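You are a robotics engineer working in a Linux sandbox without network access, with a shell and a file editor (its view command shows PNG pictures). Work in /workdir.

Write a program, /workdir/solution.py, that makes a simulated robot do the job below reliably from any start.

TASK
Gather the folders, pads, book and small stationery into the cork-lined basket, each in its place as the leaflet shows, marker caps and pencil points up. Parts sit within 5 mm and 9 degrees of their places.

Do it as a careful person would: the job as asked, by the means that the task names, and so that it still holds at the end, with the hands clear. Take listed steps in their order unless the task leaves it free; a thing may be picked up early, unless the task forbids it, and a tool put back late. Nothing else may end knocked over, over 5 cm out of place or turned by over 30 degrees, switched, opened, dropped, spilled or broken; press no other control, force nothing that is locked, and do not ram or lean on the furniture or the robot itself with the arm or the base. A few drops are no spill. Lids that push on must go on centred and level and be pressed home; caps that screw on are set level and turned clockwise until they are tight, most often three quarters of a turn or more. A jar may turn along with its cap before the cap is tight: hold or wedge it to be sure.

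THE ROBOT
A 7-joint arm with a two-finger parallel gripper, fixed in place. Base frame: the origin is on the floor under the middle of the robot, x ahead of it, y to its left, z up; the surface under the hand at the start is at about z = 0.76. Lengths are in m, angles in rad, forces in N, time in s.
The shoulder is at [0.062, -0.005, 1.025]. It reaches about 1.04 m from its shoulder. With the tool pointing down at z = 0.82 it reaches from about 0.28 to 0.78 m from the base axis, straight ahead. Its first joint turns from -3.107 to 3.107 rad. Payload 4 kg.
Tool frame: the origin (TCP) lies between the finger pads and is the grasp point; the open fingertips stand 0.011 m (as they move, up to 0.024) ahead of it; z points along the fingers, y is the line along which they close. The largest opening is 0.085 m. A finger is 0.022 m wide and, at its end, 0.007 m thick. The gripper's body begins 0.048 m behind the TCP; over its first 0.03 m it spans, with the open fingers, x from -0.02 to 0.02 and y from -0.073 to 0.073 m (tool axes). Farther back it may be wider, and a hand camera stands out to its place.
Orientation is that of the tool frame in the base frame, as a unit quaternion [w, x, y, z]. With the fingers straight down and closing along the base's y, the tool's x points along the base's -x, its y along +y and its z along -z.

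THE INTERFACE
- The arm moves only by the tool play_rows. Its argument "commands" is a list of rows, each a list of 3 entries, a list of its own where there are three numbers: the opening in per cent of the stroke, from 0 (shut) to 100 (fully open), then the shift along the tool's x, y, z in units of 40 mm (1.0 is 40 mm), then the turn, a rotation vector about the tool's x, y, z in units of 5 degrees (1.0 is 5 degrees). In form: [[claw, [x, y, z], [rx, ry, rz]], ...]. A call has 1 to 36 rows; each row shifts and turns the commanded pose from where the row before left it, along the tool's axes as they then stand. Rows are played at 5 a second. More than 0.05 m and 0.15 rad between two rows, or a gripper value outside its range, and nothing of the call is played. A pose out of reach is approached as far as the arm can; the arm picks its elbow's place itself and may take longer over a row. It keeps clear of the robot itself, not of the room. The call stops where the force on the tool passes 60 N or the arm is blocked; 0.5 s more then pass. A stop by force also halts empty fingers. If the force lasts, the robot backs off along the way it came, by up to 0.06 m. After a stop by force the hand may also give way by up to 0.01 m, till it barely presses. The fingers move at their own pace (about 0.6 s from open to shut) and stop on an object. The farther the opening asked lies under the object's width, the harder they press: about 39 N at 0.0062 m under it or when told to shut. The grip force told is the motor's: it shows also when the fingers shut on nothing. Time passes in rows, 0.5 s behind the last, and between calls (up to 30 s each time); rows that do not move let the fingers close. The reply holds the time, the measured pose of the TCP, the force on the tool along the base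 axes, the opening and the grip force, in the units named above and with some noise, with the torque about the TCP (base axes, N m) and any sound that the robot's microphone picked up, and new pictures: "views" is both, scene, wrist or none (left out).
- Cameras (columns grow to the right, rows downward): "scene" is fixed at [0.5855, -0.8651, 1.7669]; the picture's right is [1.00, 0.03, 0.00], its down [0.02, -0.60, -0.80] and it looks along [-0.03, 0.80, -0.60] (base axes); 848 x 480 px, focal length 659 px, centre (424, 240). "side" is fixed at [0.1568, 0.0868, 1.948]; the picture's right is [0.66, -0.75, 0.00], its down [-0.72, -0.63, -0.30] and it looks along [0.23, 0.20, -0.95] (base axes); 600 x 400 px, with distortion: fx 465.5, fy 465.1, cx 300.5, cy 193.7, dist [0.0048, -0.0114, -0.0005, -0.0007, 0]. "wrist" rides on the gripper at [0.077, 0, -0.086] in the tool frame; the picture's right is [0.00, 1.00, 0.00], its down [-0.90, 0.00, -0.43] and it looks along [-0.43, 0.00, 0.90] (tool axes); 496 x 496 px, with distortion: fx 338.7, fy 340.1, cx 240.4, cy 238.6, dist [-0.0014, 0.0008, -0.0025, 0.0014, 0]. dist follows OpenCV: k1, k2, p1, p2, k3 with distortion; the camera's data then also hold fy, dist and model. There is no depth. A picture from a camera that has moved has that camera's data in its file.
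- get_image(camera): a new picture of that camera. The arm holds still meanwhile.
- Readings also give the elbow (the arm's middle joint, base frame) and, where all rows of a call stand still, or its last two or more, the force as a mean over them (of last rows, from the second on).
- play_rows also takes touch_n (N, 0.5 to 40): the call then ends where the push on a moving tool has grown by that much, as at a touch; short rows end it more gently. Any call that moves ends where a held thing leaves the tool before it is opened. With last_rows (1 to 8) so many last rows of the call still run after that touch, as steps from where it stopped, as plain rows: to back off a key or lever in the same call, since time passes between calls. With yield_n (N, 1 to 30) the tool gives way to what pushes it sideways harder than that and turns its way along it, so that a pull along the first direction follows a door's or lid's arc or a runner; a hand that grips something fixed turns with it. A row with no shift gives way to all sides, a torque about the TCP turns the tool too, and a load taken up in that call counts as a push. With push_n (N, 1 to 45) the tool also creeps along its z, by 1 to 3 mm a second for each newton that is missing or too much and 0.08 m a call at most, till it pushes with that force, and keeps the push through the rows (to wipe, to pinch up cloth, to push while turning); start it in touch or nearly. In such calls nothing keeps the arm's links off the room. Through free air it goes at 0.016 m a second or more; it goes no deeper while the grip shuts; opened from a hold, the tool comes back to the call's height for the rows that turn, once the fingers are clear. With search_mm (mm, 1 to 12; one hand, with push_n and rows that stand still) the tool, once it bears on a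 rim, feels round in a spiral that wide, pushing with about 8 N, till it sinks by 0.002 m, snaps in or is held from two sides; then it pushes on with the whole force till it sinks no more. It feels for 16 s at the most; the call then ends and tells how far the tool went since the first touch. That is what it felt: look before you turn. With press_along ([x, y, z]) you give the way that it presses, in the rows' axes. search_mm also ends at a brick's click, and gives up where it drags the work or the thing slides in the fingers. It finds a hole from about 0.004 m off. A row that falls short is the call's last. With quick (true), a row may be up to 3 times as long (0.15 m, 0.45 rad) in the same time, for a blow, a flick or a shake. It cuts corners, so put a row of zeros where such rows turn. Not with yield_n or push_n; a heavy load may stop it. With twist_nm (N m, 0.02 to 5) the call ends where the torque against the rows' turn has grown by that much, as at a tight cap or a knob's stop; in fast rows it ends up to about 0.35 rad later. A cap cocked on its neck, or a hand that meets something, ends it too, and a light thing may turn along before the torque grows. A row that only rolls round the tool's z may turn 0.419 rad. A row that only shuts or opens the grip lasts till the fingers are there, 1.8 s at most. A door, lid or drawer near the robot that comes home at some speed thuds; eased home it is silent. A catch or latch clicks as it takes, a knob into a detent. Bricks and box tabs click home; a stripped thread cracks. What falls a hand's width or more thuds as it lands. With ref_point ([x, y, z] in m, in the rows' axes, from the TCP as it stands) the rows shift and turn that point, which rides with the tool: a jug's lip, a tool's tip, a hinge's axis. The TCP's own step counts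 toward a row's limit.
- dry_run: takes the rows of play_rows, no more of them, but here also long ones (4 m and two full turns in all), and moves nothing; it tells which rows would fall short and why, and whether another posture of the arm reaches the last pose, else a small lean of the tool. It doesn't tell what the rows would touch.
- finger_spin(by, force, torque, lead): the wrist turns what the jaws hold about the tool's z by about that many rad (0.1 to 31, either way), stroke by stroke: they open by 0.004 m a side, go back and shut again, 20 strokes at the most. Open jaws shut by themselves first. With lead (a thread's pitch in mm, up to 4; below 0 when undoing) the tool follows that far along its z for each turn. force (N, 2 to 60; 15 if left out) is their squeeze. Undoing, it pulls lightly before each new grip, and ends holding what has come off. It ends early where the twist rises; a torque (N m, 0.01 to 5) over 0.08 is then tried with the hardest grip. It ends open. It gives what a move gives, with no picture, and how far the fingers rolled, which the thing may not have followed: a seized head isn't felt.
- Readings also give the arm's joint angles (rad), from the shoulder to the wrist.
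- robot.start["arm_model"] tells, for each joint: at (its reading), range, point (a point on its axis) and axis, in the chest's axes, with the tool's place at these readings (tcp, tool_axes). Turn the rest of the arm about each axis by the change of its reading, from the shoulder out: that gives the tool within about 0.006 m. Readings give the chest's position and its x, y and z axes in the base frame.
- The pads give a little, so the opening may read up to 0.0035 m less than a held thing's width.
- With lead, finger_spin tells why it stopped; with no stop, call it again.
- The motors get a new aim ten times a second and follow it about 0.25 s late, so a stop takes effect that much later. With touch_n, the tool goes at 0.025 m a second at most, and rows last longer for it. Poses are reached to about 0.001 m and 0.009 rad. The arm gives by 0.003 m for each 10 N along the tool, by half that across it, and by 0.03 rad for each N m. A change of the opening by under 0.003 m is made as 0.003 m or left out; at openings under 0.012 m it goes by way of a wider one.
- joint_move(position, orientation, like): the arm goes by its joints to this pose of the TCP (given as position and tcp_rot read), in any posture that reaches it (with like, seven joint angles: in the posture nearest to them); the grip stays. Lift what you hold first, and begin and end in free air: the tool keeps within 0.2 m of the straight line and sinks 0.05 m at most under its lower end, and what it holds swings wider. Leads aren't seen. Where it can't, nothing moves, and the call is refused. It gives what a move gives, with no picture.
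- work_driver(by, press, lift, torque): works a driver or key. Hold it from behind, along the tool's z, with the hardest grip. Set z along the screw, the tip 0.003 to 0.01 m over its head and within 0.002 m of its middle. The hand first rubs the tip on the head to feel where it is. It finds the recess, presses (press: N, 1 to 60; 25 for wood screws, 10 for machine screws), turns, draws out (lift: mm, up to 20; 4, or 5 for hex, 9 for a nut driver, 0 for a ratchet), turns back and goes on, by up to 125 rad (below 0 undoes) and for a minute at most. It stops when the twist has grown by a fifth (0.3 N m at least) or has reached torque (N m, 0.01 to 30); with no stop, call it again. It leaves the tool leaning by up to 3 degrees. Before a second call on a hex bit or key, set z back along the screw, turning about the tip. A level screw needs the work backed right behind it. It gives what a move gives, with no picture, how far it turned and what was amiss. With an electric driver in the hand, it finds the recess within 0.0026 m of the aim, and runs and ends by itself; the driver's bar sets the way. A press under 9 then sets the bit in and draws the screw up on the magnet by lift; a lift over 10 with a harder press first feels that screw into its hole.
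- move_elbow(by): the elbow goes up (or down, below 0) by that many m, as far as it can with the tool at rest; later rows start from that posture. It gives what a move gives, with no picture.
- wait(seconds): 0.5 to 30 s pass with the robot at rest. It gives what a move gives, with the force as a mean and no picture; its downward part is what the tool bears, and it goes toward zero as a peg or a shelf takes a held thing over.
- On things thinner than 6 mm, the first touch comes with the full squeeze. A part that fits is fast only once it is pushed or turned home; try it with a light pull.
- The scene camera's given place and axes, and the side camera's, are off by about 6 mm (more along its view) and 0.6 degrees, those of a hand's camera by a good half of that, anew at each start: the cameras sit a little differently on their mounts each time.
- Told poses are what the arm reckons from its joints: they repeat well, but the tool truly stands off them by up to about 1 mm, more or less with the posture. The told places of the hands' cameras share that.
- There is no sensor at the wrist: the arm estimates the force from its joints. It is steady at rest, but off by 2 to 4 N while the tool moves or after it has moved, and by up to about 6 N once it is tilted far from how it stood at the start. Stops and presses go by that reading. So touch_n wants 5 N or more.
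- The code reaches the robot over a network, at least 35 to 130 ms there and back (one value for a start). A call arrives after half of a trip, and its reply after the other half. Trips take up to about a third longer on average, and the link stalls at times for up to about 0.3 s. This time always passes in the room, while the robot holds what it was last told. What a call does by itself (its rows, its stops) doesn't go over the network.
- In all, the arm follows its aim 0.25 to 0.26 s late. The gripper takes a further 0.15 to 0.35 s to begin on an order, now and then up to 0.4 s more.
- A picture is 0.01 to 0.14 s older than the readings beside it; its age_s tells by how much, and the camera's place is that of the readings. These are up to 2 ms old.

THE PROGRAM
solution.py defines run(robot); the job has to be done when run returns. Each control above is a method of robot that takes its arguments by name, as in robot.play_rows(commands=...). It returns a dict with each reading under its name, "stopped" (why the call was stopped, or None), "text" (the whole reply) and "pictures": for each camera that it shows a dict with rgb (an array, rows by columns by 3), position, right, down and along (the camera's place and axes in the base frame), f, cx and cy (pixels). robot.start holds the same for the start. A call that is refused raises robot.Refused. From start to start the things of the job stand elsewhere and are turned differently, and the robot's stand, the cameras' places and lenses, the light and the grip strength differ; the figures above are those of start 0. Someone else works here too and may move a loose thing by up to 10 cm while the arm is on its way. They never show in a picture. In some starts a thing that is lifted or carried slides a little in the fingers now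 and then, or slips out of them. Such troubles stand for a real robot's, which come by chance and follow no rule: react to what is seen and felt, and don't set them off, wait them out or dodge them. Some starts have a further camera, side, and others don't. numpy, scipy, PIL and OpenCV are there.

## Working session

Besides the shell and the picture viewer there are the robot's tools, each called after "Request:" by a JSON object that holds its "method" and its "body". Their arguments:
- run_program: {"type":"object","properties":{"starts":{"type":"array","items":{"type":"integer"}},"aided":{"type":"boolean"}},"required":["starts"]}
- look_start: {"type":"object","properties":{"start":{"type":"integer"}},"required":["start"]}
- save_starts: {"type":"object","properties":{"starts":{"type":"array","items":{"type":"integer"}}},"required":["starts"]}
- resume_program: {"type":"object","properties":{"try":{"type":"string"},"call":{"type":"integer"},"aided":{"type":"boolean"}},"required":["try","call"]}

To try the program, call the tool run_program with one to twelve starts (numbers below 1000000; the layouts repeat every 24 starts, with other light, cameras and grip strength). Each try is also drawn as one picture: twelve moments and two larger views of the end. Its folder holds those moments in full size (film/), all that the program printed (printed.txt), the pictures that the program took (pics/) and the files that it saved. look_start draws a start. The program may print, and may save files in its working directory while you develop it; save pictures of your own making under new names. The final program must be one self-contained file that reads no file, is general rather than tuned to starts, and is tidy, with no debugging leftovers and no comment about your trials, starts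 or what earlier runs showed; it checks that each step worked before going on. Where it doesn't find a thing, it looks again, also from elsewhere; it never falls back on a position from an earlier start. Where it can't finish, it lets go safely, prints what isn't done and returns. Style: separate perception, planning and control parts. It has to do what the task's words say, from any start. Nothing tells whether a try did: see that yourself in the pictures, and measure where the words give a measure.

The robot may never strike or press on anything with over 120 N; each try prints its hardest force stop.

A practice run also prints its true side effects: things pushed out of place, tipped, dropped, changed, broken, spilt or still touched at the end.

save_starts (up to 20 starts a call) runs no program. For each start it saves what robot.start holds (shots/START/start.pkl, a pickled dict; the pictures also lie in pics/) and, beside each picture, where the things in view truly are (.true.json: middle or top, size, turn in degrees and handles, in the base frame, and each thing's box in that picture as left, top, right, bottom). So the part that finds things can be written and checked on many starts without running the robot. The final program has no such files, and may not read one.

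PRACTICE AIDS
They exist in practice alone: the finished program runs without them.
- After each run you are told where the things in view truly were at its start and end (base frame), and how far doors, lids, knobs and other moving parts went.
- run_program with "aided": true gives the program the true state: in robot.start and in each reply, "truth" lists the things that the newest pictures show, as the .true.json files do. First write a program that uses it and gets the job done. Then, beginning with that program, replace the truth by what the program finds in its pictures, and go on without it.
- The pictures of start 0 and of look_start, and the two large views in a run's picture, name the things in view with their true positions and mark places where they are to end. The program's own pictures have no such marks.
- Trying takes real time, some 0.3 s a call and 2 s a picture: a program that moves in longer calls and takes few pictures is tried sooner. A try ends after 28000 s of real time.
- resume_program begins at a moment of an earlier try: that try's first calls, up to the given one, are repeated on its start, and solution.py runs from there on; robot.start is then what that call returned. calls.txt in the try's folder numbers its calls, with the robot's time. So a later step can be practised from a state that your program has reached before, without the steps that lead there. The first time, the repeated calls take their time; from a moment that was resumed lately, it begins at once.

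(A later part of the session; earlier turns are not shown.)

View /workdir/dev/endviews.png

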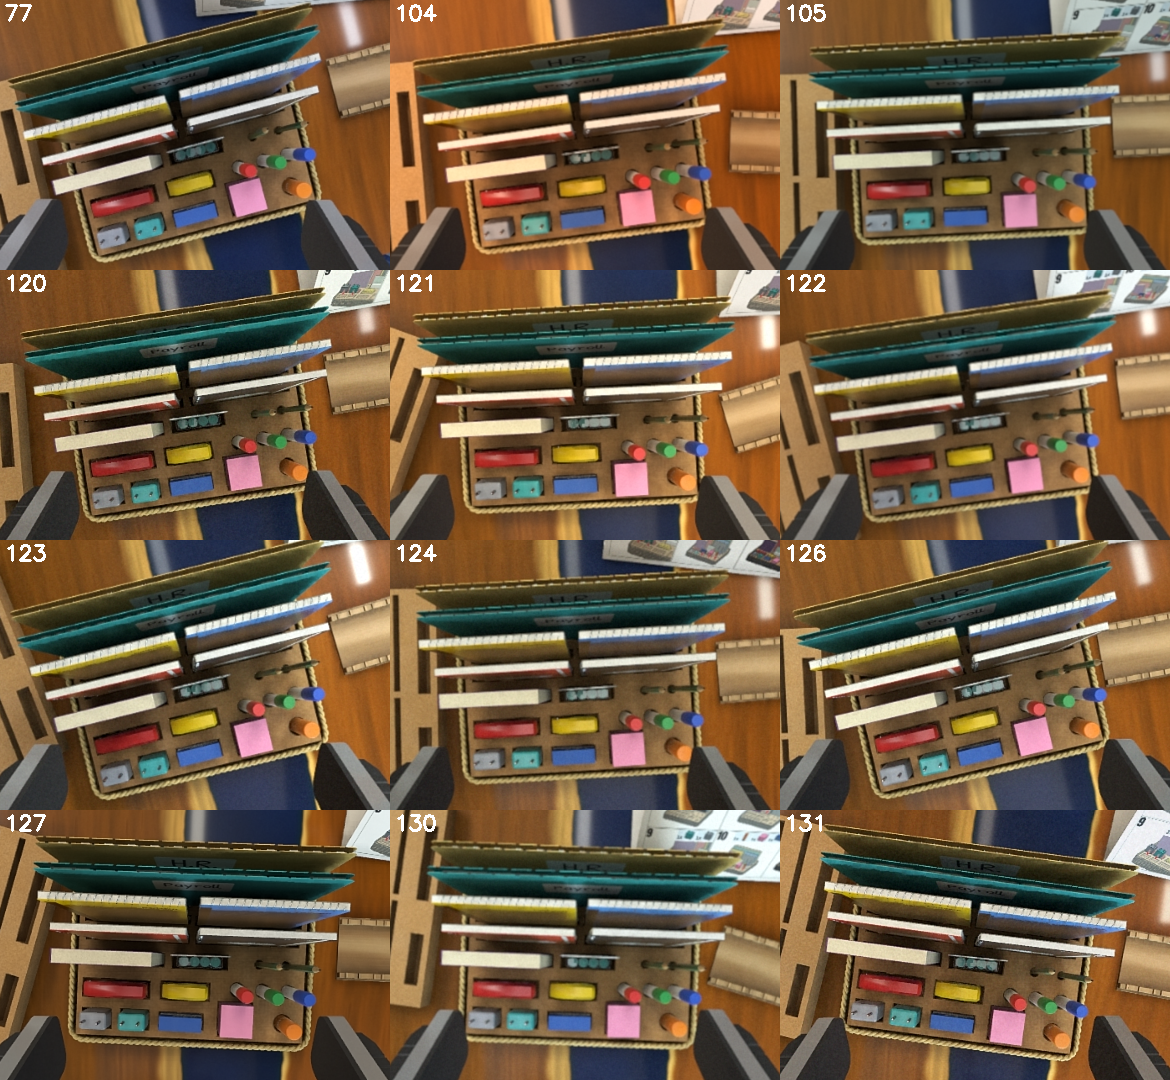

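```bash
cd /workdir && cp -r dev/src dev/src_022 && python3 dev/build.py final && wc -l solution.py && awk 'length>120' solution.py | wc -l; python3 -m pyflakes solution.py 2>&1 | head; cat dev/src/i_job.py dev/src/h_handler.py
```

```text
2344 solution.py
0
python3.13: No module named pyflakes
# ======================================================================================
# The job
# ======================================================================================


def neighbours(part):
    """The part, and the folders and pads that the fingers may brush as they let it go."""
    return [other for other in STEPS
            if other is part or (other.kind == part.kind == "flat" and abs(other.mouth[1] - part.mouth[1]) < 0.035)]


class Job:
    """Stows the parts in the leaflet's order and sees to it that they stay as they should."""

    ATTEMPTS = 6

    def __init__(self, robot):
        self.arm, self.scene = Arm(robot), Scene()
        self.pilot = Pilot(self.arm, Planner(self.arm.kinematics, self.scene))
        self.scout = Scout(self.pilot, self.scene)
        self.handler = Handler(self.pilot, self.scout)
        self.troubles = {}  # for each part that is amiss, what went wrong last

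    def run(self):
        self.explore()
        for part in STEPS:
            self.stow(part)
        for _ in range(3):
            trace("==== review", job=self)  #DEV
            for part in [part for part in STEPS if part not in self.scene.placed]:
                self.stow(part)
            if self.review(STEPS, self.scout.overview()):
                break
        trace("==== end", job=self)  #DEV
        self.pilot.view_of(self.scene.at["basket"][:3, 3], 0.5)

    def explore(self):
        scene = self.scene
        self.arm.shift(Z * max(0.01, TABLE + 0.39 - self.arm.aim[2, 3]), Arm.STEADY)
        self.scout.find_basket()
        self.scout.survey(["rack", "pen rest", "leaflet"] + [part for part in STEPS if part.kind == "small"])
        if "rack" not in scene.at:
            raise Trouble("the rack was not found")
        scene.ground = Delaunay([frame[:2, 3] for frame in scene.at.values()])

    def stow(self, part):
        """Gets one part into its pocket, mending what goes wrong on the way."""
        for _ in range(self.ATTEMPTS):
            trace("==== " + part.name, job=self)  #DEV
            try:
                sure = (part in self.troubles or part not in self.scene.at) and self.recover(part)
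                self.troubles.pop(part, None)
                if part not in self.scene.placed:
                    if not self.pilot.load:
                        self.handler.fetch(part, sure)
                    self.handler.deliver(part)
                if part in self.scene.placed:
                    self.review(neighbours(part), [self.pilot.look()], straighten=part.kind == "flat")
                if part in self.scene.placed:
                    return
            except Trouble as trouble:
                trace("TROUBLE", why=trouble)  #DEV
                self.arm.robot.get_image(camera="scene")  #DEV
                self.troubles[part] = trouble
                if isinstance(trouble, Lost):
                    self.write_off(part)
                    return
        if self.pilot.load:
            self.handler.abandon(part)
            self.scout.find_basket_again()

    def write_off(self, part):
        """Goes on without a lost part, unless it is a large one that has fallen."""
        if self.scene.holder(part) is None:
            self.scene.at.pop(part, None)
            if part.kind == "flat":
                raise Trouble(f"the {part.name} may be lying in the way")

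    def recover(self, part):
        """Gets back to a known state after trouble. Tells whether the part has just been found."""
        if self.pilot.load and not self.arm.holding:
            self.handler.note_drop(part)
        if not self.pilot.load:
            self.scout.find_again(part)
            return True
        if self.scout.find_basket_again() > 3 * MM or part.kind == "flat":
            self.handler.choose_spot(part, seatings(part))
        else:
            self.handler.put_aside(part)
        return False

    def review(self, parts, views, straighten=True):
        """Checks those of the parts that are in the basket, more closely where the views leave a doubt.

        Tells whether all was well without the hand's doing anything.
        """
        scene, well = self.scene, len(self.scene.placed) == len(STEPS)
        for part in [part for part in parts if part in scene.placed]:
            self.troubles.pop(part, None)
            found = track_seated(scene, part, views)
            trace("seated", fit=found, part=part.name, lean=scene.at["basket"][:3, :3].T @ scene.lean(part, found.frame) * 1000)  #DEV
            if not shows_seated(part, found) or (straighten and scene.leans(part, found.frame, 0.7)):
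                try:
                    well &= self.settle(part, straighten)
                except Trouble as trouble:
                    trace("TROUBLE", why=trouble)  #DEV
                    self.troubles[part], well = trouble, False
        return well

    def settle(self, part, straighten):
        """Makes sure that a part is in its pocket and sets it upright. Tells whether it needed nothing."""
        for nudges in range(4):
            if not self.scout.inspect(part):
                self.scene.placed.remove(part)
                raise Trouble("it is not seen in its pocket")
            if not (straighten and self.scene.leans(part, self.scene.at[part])):
                return nudges == 0
            self.handler.straighten(part)
        raise Trouble("it does not stay upright")

    def report(self):
        for part in STEPS:
            if part not in self.scene.placed or part in self.troubles:
                print(f"Not done: the {part.name} ({self.troubles.get(part, 'its turn did not come')}).")


def run(robot):
    robot = Recorder(robot)  #DEV
    job = Job(robot)
    try:
        job.run()
    except Trouble as trouble:
        print(f"Stopped: {trouble}.")
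    finally:  #DEV
        robot.save()  #DEV
    job.report()
class Handler:
    """Takes the parts up and sets them down, checking each step."""

    NEAR = 0.035  # from where the last look is taken before a grasp

    def __init__(self, pilot, scout):
        self.pilot, self.scout = pilot, scout
        self.arm, self.planner, self.scene = pilot.arm, pilot.planner, scout.scene
        self.plan = None

    def fetch(self, part, sure):
        """Takes a part up. When it has only just been found, a poor sight of it is no reason to stop."""
        if part in STAPLERS and self.scene.at[part][2, 2] > 0.9 and not self.scout.orient(part) and not sure:
            raise Trouble("it is not where it was")
        if not any(self.approach(part, sure) for _ in range(3)):
            raise Trouble("it does not stay where it is seen")
        tool = self.scene.at[part] @ self.plan.take.tool
        gripped = self.reach(tool) and self.arm.grip(self.plan.grasp.width)
        if not (gripped and self.lift(part, tool)):
            self.arm.set_opening(self.plan.grasp.wide)
            self.pilot.load = self.pilot.hold = None
            self.arm.glide([tool @ pose(-Z * STAND_OFF)], Arm.GENTLE)
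            raise Trouble("it binds in the rack" if gripped else "the fingers did not get hold of it")

    def approach(self, part, sure):
        """Brings the open hand close to a part, looking on the way. Tells whether the plan still stands."""
        arm, scene = self.arm, self.scene
        self.plan = plan = self.planner.choose(part, arm.aim, arm.joints, arm.opening)
        if plan is None:
            raise Trouble("there is no way to take it")
        trace("plan", cost=plan.cost, final=plan.spot.final, short=(plan.spot.frame[2, 3] + part.depth) * 1000, lean=np.degrees(np.arccos(min(1, plan.spot.frame[2, 2]))))  #DEV
        stand_off = scene.at[part] @ plan.take.tool @ pose(-Z * STAND_OFF)
        self.pilot.go(stand_off, plan.grasp.wide)
        for near in (False, True):
            blocked = near and arm.feel([(scene.at[part] @ plan.take.tool @ pose(-Z * self.NEAR), 6 * MM)])
            found = track_part(scene, part, [self.pilot.look()])
            trace("near" if near else "track", fit=found, was=scene.at[part])  #DEV
            seen = found.holds(0.33)
            moved = seen and max(np.divide(gap(found.frame, scene.at[part]), (8 * MM, 8 * DEG))) > 1
            if blocked or (not sure and (not seen or (moved and part.holder))):
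                arm.glide([stand_off], Arm.GENTLE)
                raise Trouble("it is not where it was")
            if seen:
                scene.at[part] = found.frame
            if moved:
                arm.glide([stand_off], Arm.GENTLE)
                return False
        arm.glide([scene.at[part] @ plan.take.tool @ pose(-Z * self.NEAR)], Arm.GENTLE)
        return True

    def reach(self, tool):
        """Puts the open fingers round the part, and tells whether they got there."""
        arm, short = self.arm, self.plan.grasp.short
        if arm.feel([(tool, 3 * MM)]):
            return False
        if short:
            arm.feel([(tool @ pose(Z * (short + 4 * MM)), 0.7 * MM)], 6)
            trace("NOTE reach", beyond=((inverse(tool) @ arm.tool)[2, 3] - short) * 1000)  #DEV
            arm.glide([tool @ pose(Z * min((inverse(tool) @ arm.tool)[2, 3], short + 1.5 * MM))], Arm.CREEP)
        return True

    def lift(self, part, tool):
        """Lifts the gripped part and tells whether it came free; one that binds in the rack is lowered again."""
        arm, take, width = self.arm, self.plan.take, self.arm.opening
        trace("grip", width=self.arm.opening * 1000, want=self.plan.grasp.width * 1000)  #DEV
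        self.pilot.load, self.pilot.hold = part, inverse(self.plan.grasp.tool)
        fault("lift", self, part)  #DEV
        if self.scene.holder(part) != "rack":
            arm.glide([shifted(tool, Z * take.lift)], Arm.GENTLE)
            return True
        tool = squared(self.scene.at[part]) @ take.tool
        arm.glide([tool], Arm.GENTLE)
        binds = arm.feel([(shifted(tool, Z * take.lift), 3 * MM)]) or arm.opening > width + MM
        if binds:
            arm.feel([(tool, 2 * MM)], 2 * TOUCH)
        return not binds

    def hover(self, lowered=0.0):
        return self.planner.hover(self.plan.spot, self.pilot.hold, lowered)

    def deliver(self, part):
        """Takes the held part to the planned spot and lets it go there."""
        if not self.plan.spot.final:
            self.set_down(part)
            return
        hovers = self.bring(part)
        if part.kind == "flat":
            inserted = (hovers and self.insert()) or any(self.square_up(part) and self.insert() for _ in range(3))
        else:
            inserted = hovers and any(self.insert(aside) for aside in self.feelers())
        if not inserted:
            raise Trouble("it does not go into its pocket")
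        self.let_go()
        self.scene.put_in(part)

    def bring(self, part):
        """Brings the held part over its pocket, looking out for the basket. Tells whether it hangs free there."""
        for sure in (False, True):
            self.pilot.go_over(self.hover())
            if self.scout.sees_basket() or sure:
                free = self.descend()
                if self.scout.sees_basket() or sure:
                    return free
            trace("NOTE basket doubted")  #DEV
            self.scout.find_basket_again()
            self.choose_spot(part, seatings(part))

    def descend(self):
        """Lowers the held part to over its spot. Tells whether it hangs free; not if it has slid far in the fingers."""
        free = self.pilot.lower(self.hover())
        if not free and self.arm.aim[2, 3] > self.hover()[2, 3] + 0.04:
            raise Trouble("the way down was not free")
        return free

    def choose_spot(self, part, spots):
        spot = self.planner.best_spot(self.plan.grasp, spots, self.planner.obstacles(without=[part]))
        if spot is None:
            raise Trouble("there is no way to set it down")
        self.plan.spot = spot

    def feelers(self):
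        """Offsets at which to try a pocket; most lie along the pads, where the part may have slid."""
        across = unit(self.hover()[:3, 1] * [1, 1, 0])
        along = np.cross(across, Z)
        steps = [(0, 0), (2, 0), (-2, 0), (0, 1.5), (0, -1.5), (4.5, 0), (-4.5, 0)]
        return [(a * along + b * across) * MM for a, b in steps]

    def insert(self, aside=0 * Z):
        """Lowers the held part into its pocket and tells whether it went in; if not, it is lifted again."""
        arm, over = self.arm, shifted(self.hover(), aside)
        depth = self.plan.spot.rise - HOVER - 0.3 * MM

        def sunk_by(length):
            return shifted(self.hover(HOVER + length), aside)

        def sunk():
            return ((over - arm.tool) @ self.pilot.hold)[2, 3] - HOVER

        arm.glide([over], Arm.GENTLE)
        fault("insert", self, self.pilot.load)  #DEV
        stopped = arm.feel([(sunk_by(-5 * MM), 3 * MM), (sunk_by(3 * MM), MM), (sunk_by(depth), 2 * MM)])
        if stopped and 8 * MM < sunk() < depth - 3 * MM:
            arm.shift(Z * 1.5 * MM)
            stopped = arm.feel([(sunk_by(depth), 1.5 * MM)])
        trace("insert", aside=aside * 1000, sunk=sunk() * 1000, of=depth * 1000, stopped=stopped)  #DEV
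        if stopped and sunk() < max(3 * MM, depth - 0.012):
            arm.glide([over], Arm.GENTLE)
            return False
        return True

    def square_up(self, part):
        """Stands a folder or pad that has slid in the fingers on the cork, sights its end and takes it afresh.

        Tells whether there was room for that.
        """
        arm, pilot, grasp = self.arm, self.pilot, self.plan.grasp
        standing, sighting = self.planner.standing(part, grasp)
        if standing is None:
            return False
        tool = standing @ grasp.tool
        arm.shift(Z * 0.012)
        arm.glide([shifted(tool, Z * (arm.aim[2, 3] - tool[2, 3]))], Arm.GENTLE)
        arm.feel([(tool, 1.5 * MM)], 2 * TOUCH)
        trace("stand", short=(arm.tool[2, 3] - tool[2, 3]) * 1000)  #DEV
        self.regrip([shifted(tool, Z * 0.5 * MM), standing @ sighting.tool])
        slide = slide_of(part, pilot.look(at_load=True), standing)
        trace("NOTE squared", slide=slide * 1000)  #DEV
        self.regrip([standing @ pose(X * slide) @ grasp.tool])
        arm.shift(Z * HOVER)
        return True

    def regrip(self, path):
        """Slides the fingers along a standing part, which they keep from falling, and shuts them again."""
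        self.arm.set_opening(self.plan.grasp.ajar)
        self.arm.glide(path, Arm.GENTLE)
        if not self.arm.grip(self.plan.grasp.width):
            raise Trouble("the fingers did not get hold of it")

    def set_down(self, part):
        """Puts the held part down at the planned spot outside the basket."""
        self.pilot.go_over(self.hover())
        self.descend()
        self.arm.feel([(self.hover(self.plan.spot.rise), 1.5 * MM)], 6)
        self.let_go()
        self.scene.at[part] = self.scene.at["basket"] @ self.plan.spot.frame

    def put_aside(self, part):
        self.choose_spot(part, self.planner.parkings(part))
        self.set_down(part)

    def let_go(self):
        grasp, spot = self.plan.grasp, self.plan.spot
        self.arm.set_opening(grasp.ajar)
        self.pilot.load = self.pilot.hold = None
        self.arm.glide([self.arm.aim @ inverse(spot.withdrawn(grasp, 0)) @ spot.withdrawn(grasp, RETREAT)], Arm.GENTLE)

    def note_drop(self, part):
        """After a slip: notes where the part should have come down, and takes the hand away."""
        scene, fallen = self.scene, self.arm.tool @ self.pilot.hold
        if part in PENS or np.linalg.norm((fallen - scene.at[part])[:2, 3]) > 0.03:
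            scene.at[part] = shifted(fallen, Z * (TABLE - Boxes(part.bodies).lowest(fallen)))
        self.let_go()

    def abandon(self, part):
        """Frees the hand of a part that cannot be stowed: on a clear spot, or else straight down."""
        try:
            self.put_aside(part)
        except Trouble:
            if self.arm.holding:
                self.arm.feel([(shifted(self.arm.aim, Z * (TABLE - self.arm.aim[2, 3])), 3 * MM)], 6)
            if self.pilot.load:
                self.note_drop(part)

    def straighten(self, part):
        """Sets a leaning part upright by drawing its top along under a fingertip."""
        arm, nudge = self.arm, self.planner.nudge(part)
        if nudge is None:
            raise Trouble("there is no way to set it upright")
        touch, back = nudge
        self.pilot.go(shifted(touch, Z * 0.025), NARROW)
        met = arm.feel([(shifted(touch, Z * 7 * MM), 4 * MM), (shifted(touch, -Z * 4 * MM), 0.7 * MM)], 6)
        trace("NOTE nudge", part=part.name, met=met, at=(arm.tool[2, 3] - touch[2, 3]) * 1000)  #DEV
        if met:
            arm.shift(-Z * 2.5 * MM, Arm.CREEP)
        arm.shift(back, Arm.CREEP)
        arm.shift(Z * 8 * MM, Arm.CREEP)
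        arm.shift(Z * 0.02)
```

```bash
cd /workdir && cat dev/src/g_scout.py dev/src/f_control.py
```

```text
class Scout:
    """Goes looking for things and notes them in the scene."""

    SURVEY = [(-0.38, 0.02), (-0.12, -0.18), (0.17, -0.18), (0.44, -0.15), (0.38, 0.1)]  # in the basket's frame
    WIDER_SURVEY = [(-0.35, -0.2), (0.6, -0.05), (0.3, -0.3), (-0.45, 0.2), (0.05, 0.25), (0.0, -0.3)]
    ASIDE = [(0.06, 0.06, 0), (-0.06, -0.06, 0), (0.1, -0.1, 0), (-0.1, 0.1, 0)]

    def __init__(self, pilot, scene):
        self.pilot, self.scene = pilot, scene

    def find_basket(self):
        for azimuth in np.array([20, -20, 55, 0, 40, -50, 85]) * DEG:
            centre = rot(Z * azimuth) @ X * 0.55 + Z * CORK_TOP
            views = self.pilot.view_of(centre, 0.5)
            found = search_basket(self.scene, views, centre, 0.25) if views else None
            if found and found.holds(0.75, 200) and self.calibrate(views, found.frame):
                return
        raise Trouble("the basket was not found")

    def calibrate(self, views, basket):
        """Learns the camera's mount and colour cast from views round the basket."""
        middle = basket[:3, 3]
        azimuth = np.arctan2(middle[1], middle[0])
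        for roll in np.array([-90, 0, 90]) * DEG:
            tool = pose((*middle[:2], TABLE + 0.31), rot(Z * (azimuth + roll)) @ TOOL_DOWN)
            if any(self.pilot.ways(tool)):
                self.pilot.go(tool)
                views.append(self.pilot.look())
        views += self.pilot.view_of(middle, 0.4, azimuth + np.pi, 35)
        mount, found = calibrate(self.scene, views, basket)
        trace("calibrate", mount=np.r_[mount[:3, 3], rotvec(mount)] * 1000, fit=found)  #DEV
        if found.holds(0.75):
            self.pilot.mount, self.pilot.gains = mount, colour_gains(views, found.frame)
            self.scene.at["basket"] = found.frame
        return found.holds(0.75)

    def survey(self, wanted):
        """Looks over the table, and farther afield if need be, until the wanted things are all found."""
        scene, views = self.scene, []
        for spots in [self.SURVEY] + [[spot] for spot in self.WIDER_SURVEY]:
            for spot in spots:
                views += self.pilot.view_of(carry(scene.at["basket"], (*spot, 0)), 0.45)
            wanted = [thing for thing in wanted if not (views and self.find(thing, views))]
            if not wanted:
                break
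        return not wanted

    def find(self, thing, views):
        """Searches views of the table for a thing, and tells whether it was found."""
        scene, basket = self.scene, self.scene.at["basket"]
        if thing == "leaflet":
            found = search_leaflet(views, carry(basket, (0.35, 0.2, 0)), 0.25, yaws_from(basket, -50, 50, 3))
            good, parts = found.holds(0.55), []
        elif thing in FIXTURES:
            centre = carry(basket, X * (-0.36 if thing == "rack" else 0.34))
            parts = [part for part in STEPS if part.holder == thing]
            found = search_holder(thing, parts, facing(views, centre), centre, 0.25, yaws_from(basket, 30, 150, 2))
            good = found.holds(0.4)
        else:
            found = search_part(scene, thing, views, carry(basket, (0.1, -0.1, 0)), 0.55)
            good, parts = found.holds(0.4, 40), []
        trace(_nm(thing), fit=found)  #DEV
        if good:
            scene.at.update({thing: found.frame} | {part: found.frame @ part.home for part in parts})
        return good

    def find_again(self, part):
        """Looks for a part round where it was last known: in its pocket, in its holder, then anywhere."""
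        scene = self.scene
        spots = carry(scene.at["basket"], [(*spot, 0) for spot in self.SURVEY + self.WIDER_SURVEY])
        if part in scene.at:
            centre = carry(scene.at[part], part.middle)
            if np.linalg.norm((centre - scene.seat(part)[:3, 3])[:2]) < 0.025 and self.inspect(part):
                scene.placed.add(part)
                return
            if self.look_round(part, centre, self.ASIDE):
                return
            spots = sorted(spots, key=lambda spot: np.linalg.norm(spot - centre))
        if part.kind == "small" and self.survey([part]):
            return
        if part.kind == "flat" or not any(self.look_round(part, spot, self.ASIDE[:2]) for spot in spots):
            raise Lost("it was not found")

    def look_round(self, part, centre, asides):
        """Takes more and more views about a point till the part is found, and tells whether it was."""
        views = []
        for aside in asides:
            views += self.pilot.view_of(centre + aside, 0.36)
            if len(views) > 1 and (self.find_in_holder(part, views) or self.find_loose(part, views, centre)):
                return True
        return False

    def find_in_holder(self, part, views):
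        scene, holder = self.scene, self.scene.holder(part)
        if holder is None:
            return False
        frame, members = scene.at[holder], scene.members(holder)
        found = search_holder(holder, members, views, frame[:3, 3], 0.15, yaws_from(frame, -50, 50, 2))
        trace(holder, fit=found, was=frame)  #DEV
        if found.holds(0.38, 50) and found.support > fit_holder(holder, members, views, [frame]).support + 0.12:
            scene.move(holder, found.frame)
        leans = (0, 2, -2, 4, -4) if holder == "rack" else (0,)
        found = best_of(track_part(scene, part, views, X * lean * DEG) for lean in leans)
        trace(part.name, fit=found, was=scene.at[part])  #DEV
        if found.holds(0.45):
            scene.at[part] = found.frame
        return found.holds(0.45)

    def find_loose(self, part, views, centre):
        for view in views:
            view.leave_out(self.scene.doubles(part))
        found = search_dropped(self.scene, part, views, centre)
        trace(part.name, fit=found, was=self.scene.at.get(part))  #DEV
        if found.holds(0.5, 40):
            self.scene.at[part] = found.frame
        return found.holds(0.5, 40)

    def orient(self, part):
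        """Looks at a stapler from the side, where hinge and jaw differ most. Tells whether it was seen."""
        scene, frame, views, found = self.scene, self.scene.at[part], [], None
        outer = np.sign(frame[:3, 1] @ (frame - scene.at["basket"])[:3, 3])
        for side, aside in itertools.product((outer, -outer), (0, 40)):
            views += self.pilot.view_of(carry(frame, part.middle), 0.24, yaw_of(frame) + side * (90 + aside) * DEG, 45)
            if views:
                other, found = sorted((track_part(scene, part, views, Z * spin) for spin in (0, np.pi)), key=Fit.merit)
                trace("orient", fit=found, other=other.support, was=frame)  #DEV
                if found.count >= 40 and (found.support < 0.3 or found.support > other.support + 0.15):
                    break
        if found and found.holds(0.5):
            scene.at[part] = found.frame
        return found is None or found.holds(0.5)

    def sees_basket(self):
        """Tells whether the basket is about where it was, for all that the camera shows from here."""
        scene = self.scene
        found = track_basket(scene, [self.pilot.look()])
        trace("basket", fit=found, was=scene.at["basket"])  #DEV
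        if found.count < 100:
            return True
        if found.support < 0.45 or max(np.divide(gap(found.frame, scene.at["basket"]), (4 * MM, 1.5 * DEG))) > 1:
            return False
        scene.move("basket", between(scene.at["basket"], found.frame, found.count / (found.count + 900)))
        return True

    def find_basket_again(self):
        """Looks for the basket round where it was, and returns how far it has moved."""
        scene, basket, views = self.scene, self.scene.at["basket"], []
        for aside in ((0.06, -0.08, 0), (-0.06, -0.08, 0), (0.15, 0, 0), (-0.15, 0, 0)):
            views += self.pilot.view_of(carry(basket, aside), 0.48)
            if len(views) > 1:
                found = search_basket(scene, views, basket[:3, 3], 0.15, yaws_from(basket, -50, 50, 2))
                trace("basket", fit=found, was=basket)  #DEV
                if found.holds(0.7, 80):
                    scene.move("basket", shifted(found.frame, Z * (basket[2, 3] - found.frame[2, 3])))
                    return gap(basket, scene.at["basket"])[0]
        raise Trouble("the basket was not found again")

    def view_from_front(self, target, distance, aside, tilt):
        return self.pilot.view_of(target, distance, yaw_of(self.scene.at["basket"]) + (90 + aside) * DEG, -tilt)

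    def overview(self):
        points = carry(self.scene.at["basket"], [(x, -0.02, 0.06) for x in (-0.07, 0.07)])
        return [view for point in points for view in self.view_from_front(point, 0.34, 0, 10)]

    def inspect(self, part):
        """Looks closely at a part's pocket, and tells whether the part is in it."""
        scene, views = self.scene, []
        top = carry(scene.seat(part), Z * part.size[2])
        for aside, tilt in ((35, 20), (-35, 20), (0, 0)):
            views += self.view_from_front(top, 0.26, aside, tilt)
            if len(views) > 1:
                found = track_seated(scene, part, views)
                trace("inspect", fit=found, part=part.name, lean=scene.at["basket"][:3, :3].T @ scene.lean(part, found.frame) * 1000)  #DEV
                if shows_seated(part, found):
                    scene.at[part] = found.frame if scene.leans(part, found.frame) else scene.seat(part)
                    return True
        return False


# ======================================================================================
# Control
# ======================================================================================

TOUCH = 8.0  # newtons


class Trouble(Exception):
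    """A step did not go as planned."""


class OutOfReach(Trouble):
    """The arm could not get to a pose."""


class Lost(Trouble):
    """A part is nowhere to be seen."""


class Arm:
    """Moves the tool along poses and keeps the latest readings."""

    ROWS_A_CALL = 36
    ROW_SHIFT, ROW_TURN = 0.04, 5 * DEG
    STEADY, GENTLE, CREEP = (0.025, 0.075), (0.007, 0.03), (0.0015, 0.01)  # length and angle of a row

    def __init__(self, robot):
        self.robot = robot
        self.kinematics = Kinematics(robot.start)
        self.reading = robot.start
        self.aim = self.tool
        self.claw = 100.0
        self.holding = False

    @property
    def tool(self):
        w, x, y, z = self.reading["tcp_rot"]
        return pose(self.reading["position"], Rotation.from_quat([x, y, z, w]).as_matrix())

    @property
    def joints(self):
        return np.array(self.reading["joint angles"])

    @property
    def opening(self):
        return self.reading["grip_width"]

    def note(self, reading, aim):
        """Takes in the reply to a move. Returns why the arm stopped early, or None."""
        self.reading = reading
        self.aim = self.tool if reading["stopped"] else aim
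        if self.holding and (self.opening < 2.5 * MM or "left the tool" in (reading["stopped"] or "")):
            self.holding = False
            raise Trouble("it slipped from the fingers")
        return reading["stopped"]

    def play(self, poses, **options):
        """Plays one call's worth of poses and a row at rest."""
        rows, last = [], self.aim
        for following in poses + poses[-1:]:
            step = inverse(last) @ following
            rows.append([self.claw, (step[:3, 3] / self.ROW_SHIFT).tolist(), (rotvec(step) / self.ROW_TURN).tolist()])
            last = following
        return self.note(self.robot.play_rows(commands=rows, **options), last)

    def glide(self, path, pace=STEADY):
        """Follows a path through free air, easing in and out."""
        path = [self.aim] + list(path)
        spans = [max(np.divide(gap(a, b), pace)) for a, b in zip(path, path[1:])]
        marks = np.r_[0, np.cumsum(spans)]
        if marks[-1] < 0.01:
            return
        calls = int(np.ceil(marks[-1] / (self.ROWS_A_CALL - 4)))
        share = marks[-1] / calls
        count = int(np.ceil(share)) + 2
        speeds = np.minimum(np.minimum(np.arange(count) + 1, count - np.arange(count)) / 3, 1)
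        for call in range(calls):
            poses = []
            for mark in share * (call + np.cumsum(speeds) / speeds.sum()):
                k = min(np.searchsorted(marks, mark, side="right") - 1, len(spans) - 1)
                poses.append(between(path[k], path[k + 1], min(1, (mark - marks[k]) / max(spans[k], 1e-9))))
            if self.play(poses):
                raise Trouble("the arm was stopped")
            distance, angle = gap(self.tool, self.aim)
            if distance > 6 * MM or angle > 2 * DEG:
                self.aim = self.tool
                raise OutOfReach("the arm fell short of its path")

    def shift(self, by, pace=GENTLE):
        self.glide([shifted(self.aim, by)], pace)

    def feel(self, legs, touch=TOUCH):
        """Follows (pose, row length) legs until the tool meets something, and tells whether it did."""
        poses, batch = [], self.ROWS_A_CALL - 1
        for end, length in legs:
            poses += subdivide(poses[-1] if poses else self.aim, end, length, self.GENTLE[1])
        return any(self.play(poses[first:first + batch], touch_n=touch) for first in range(0, len(poses), batch))

    def swing(self, first, last):
        """Goes from one posture to another by the joints, or along the same way by rows where that is refused."""
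        stages = np.linspace(first, last, int(np.abs(last - first)[:6].max() / 0.8) + 2)
        for before, after in zip(stages, stages[1:]):
            if not self.move_joints(self.kinematics.forward(after), like=after.tolist()):
                self.glide([self.kinematics.forward(joints) for joints in np.linspace(before, after, 25)[1:]])

    def move_joints(self, target, **options):
        """Lets the robot find its own way to a pose, and tells whether it found one."""
        x, y, z, w = Rotation.from_matrix(target[:3, :3]).as_quat()
        try:
            reply = self.robot.joint_move(position=target[:3, 3].tolist(), orientation=[w, x, y, z], **options)
        except self.robot.Refused:
            return False
        if self.note(reply, target):
            raise Trouble("the arm was stopped")
        return True

    def set_opening(self, opening):
        claw = float(np.clip(100 * opening / FULL_OPENING, 0, 100))
        self.holding = False
        if claw != self.claw:
            self.claw = claw
            self.play([self.aim])

    def grip(self, width):
        """Shuts the fingers and tells whether they hold something that wide."""
        self.set_opening(0)
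        self.holding = abs(self.opening - width) < min(4.5 * MM, width / 2)
        return self.holding

    def picture(self):
        return self.robot.get_image(camera="wrist")["pictures"]["wrist"]


class Pilot:
    """Takes the hand about the scene along planned ways, and takes the pictures."""

    def __init__(self, arm, planner):
        self.arm, self.planner = arm, planner
        self.mount, self.gains = np.eye(4), (1, 1, 1)
        self.load = self.hold = None  # the part in the hand, and its pose in the tool frame

    def look(self, at_load=False):
        view = View(self.arm.picture(), self.arm.opening, self.mount, self.gains)
        if self.load and not at_load:
            view.leave_out(body.grown(2 * MM).at(view.tool @ self.hold) for body in self.load.bodies)
        self.arm.aim = view.tool
        return view

    def ways(self, goal, opening=None):
        openings = (self.arm.opening, self.arm.opening if opening is None else opening)
        return self.planner.routes(self.arm.aim, self.arm.joints, goal, openings, self.load, self.hold)

    def go_over(self, goal, opening=None):
        """Goes to where the way down to a pose begins, and sets the fingers there."""
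        for tried in range(4):
            for top, postures in itertools.islice(self.ways(goal, opening), tried, tried + 1):
                try:
                    self.arm.glide([top])
                    for first, last in itertools.pairwise(postures):
                        self.arm.swing(first, last)
                except OutOfReach:
                    trace("NOTE out of reach")  #DEV
                    self.unwind()
                    continue
                if opening is not None:
                    self.arm.set_opening(opening)
                return
        raise Trouble("there is no free way")

    def unwind(self):
        """Gets the arm out of a posture from which the planned ways fail: up, then to an easy one."""
        arm, refuge = self.arm, self.planner.refuge(self.arm.aim)
        trace("NOTE unwind")  #DEV
        with contextlib.suppress(OutOfReach):
            arm.shift(Z * max(0, refuge[2, 3] - 0.1 - arm.aim[2, 3]), Arm.STEADY)
        if not arm.move_joints(refuge, like=arm.kinematics.posture(refuge).tolist()):
            arm.move_joints(refuge)

    def lower(self, goal):
        """Goes straight down to a pose and tells whether the way was free; if not, it backs off a little."""
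        met = gap(self.arm.aim, goal)[0] > 0.5 * MM and self.arm.feel([(goal, 0.02)], 1.25 * TOUCH)
        if met:
            self.arm.shift(Z * HOVER)
        return not met

    def go(self, goal, opening=None):
        self.go_over(goal, opening)
        if not self.lower(goal):
            raise Trouble("the way down was not free")

    def view_of(self, target, distance, heading=None, tilt=0):
        """A view of a point, as a list that is empty if the arm finds no place to look from."""
        opening = None if self.load else FULL_OPENING
        for unwound in (False, True):
            for tool in itertools.islice(self.planner.outlooks(target, distance, heading, tilt), 6):
                if any(self.ways(tool, opening)):
                    self.go(tool, opening)
                    return [self.look()]
            if unwound or any(self.ways(self.planner.refuge(self.arm.aim))):
                return []
            self.unwind()
```

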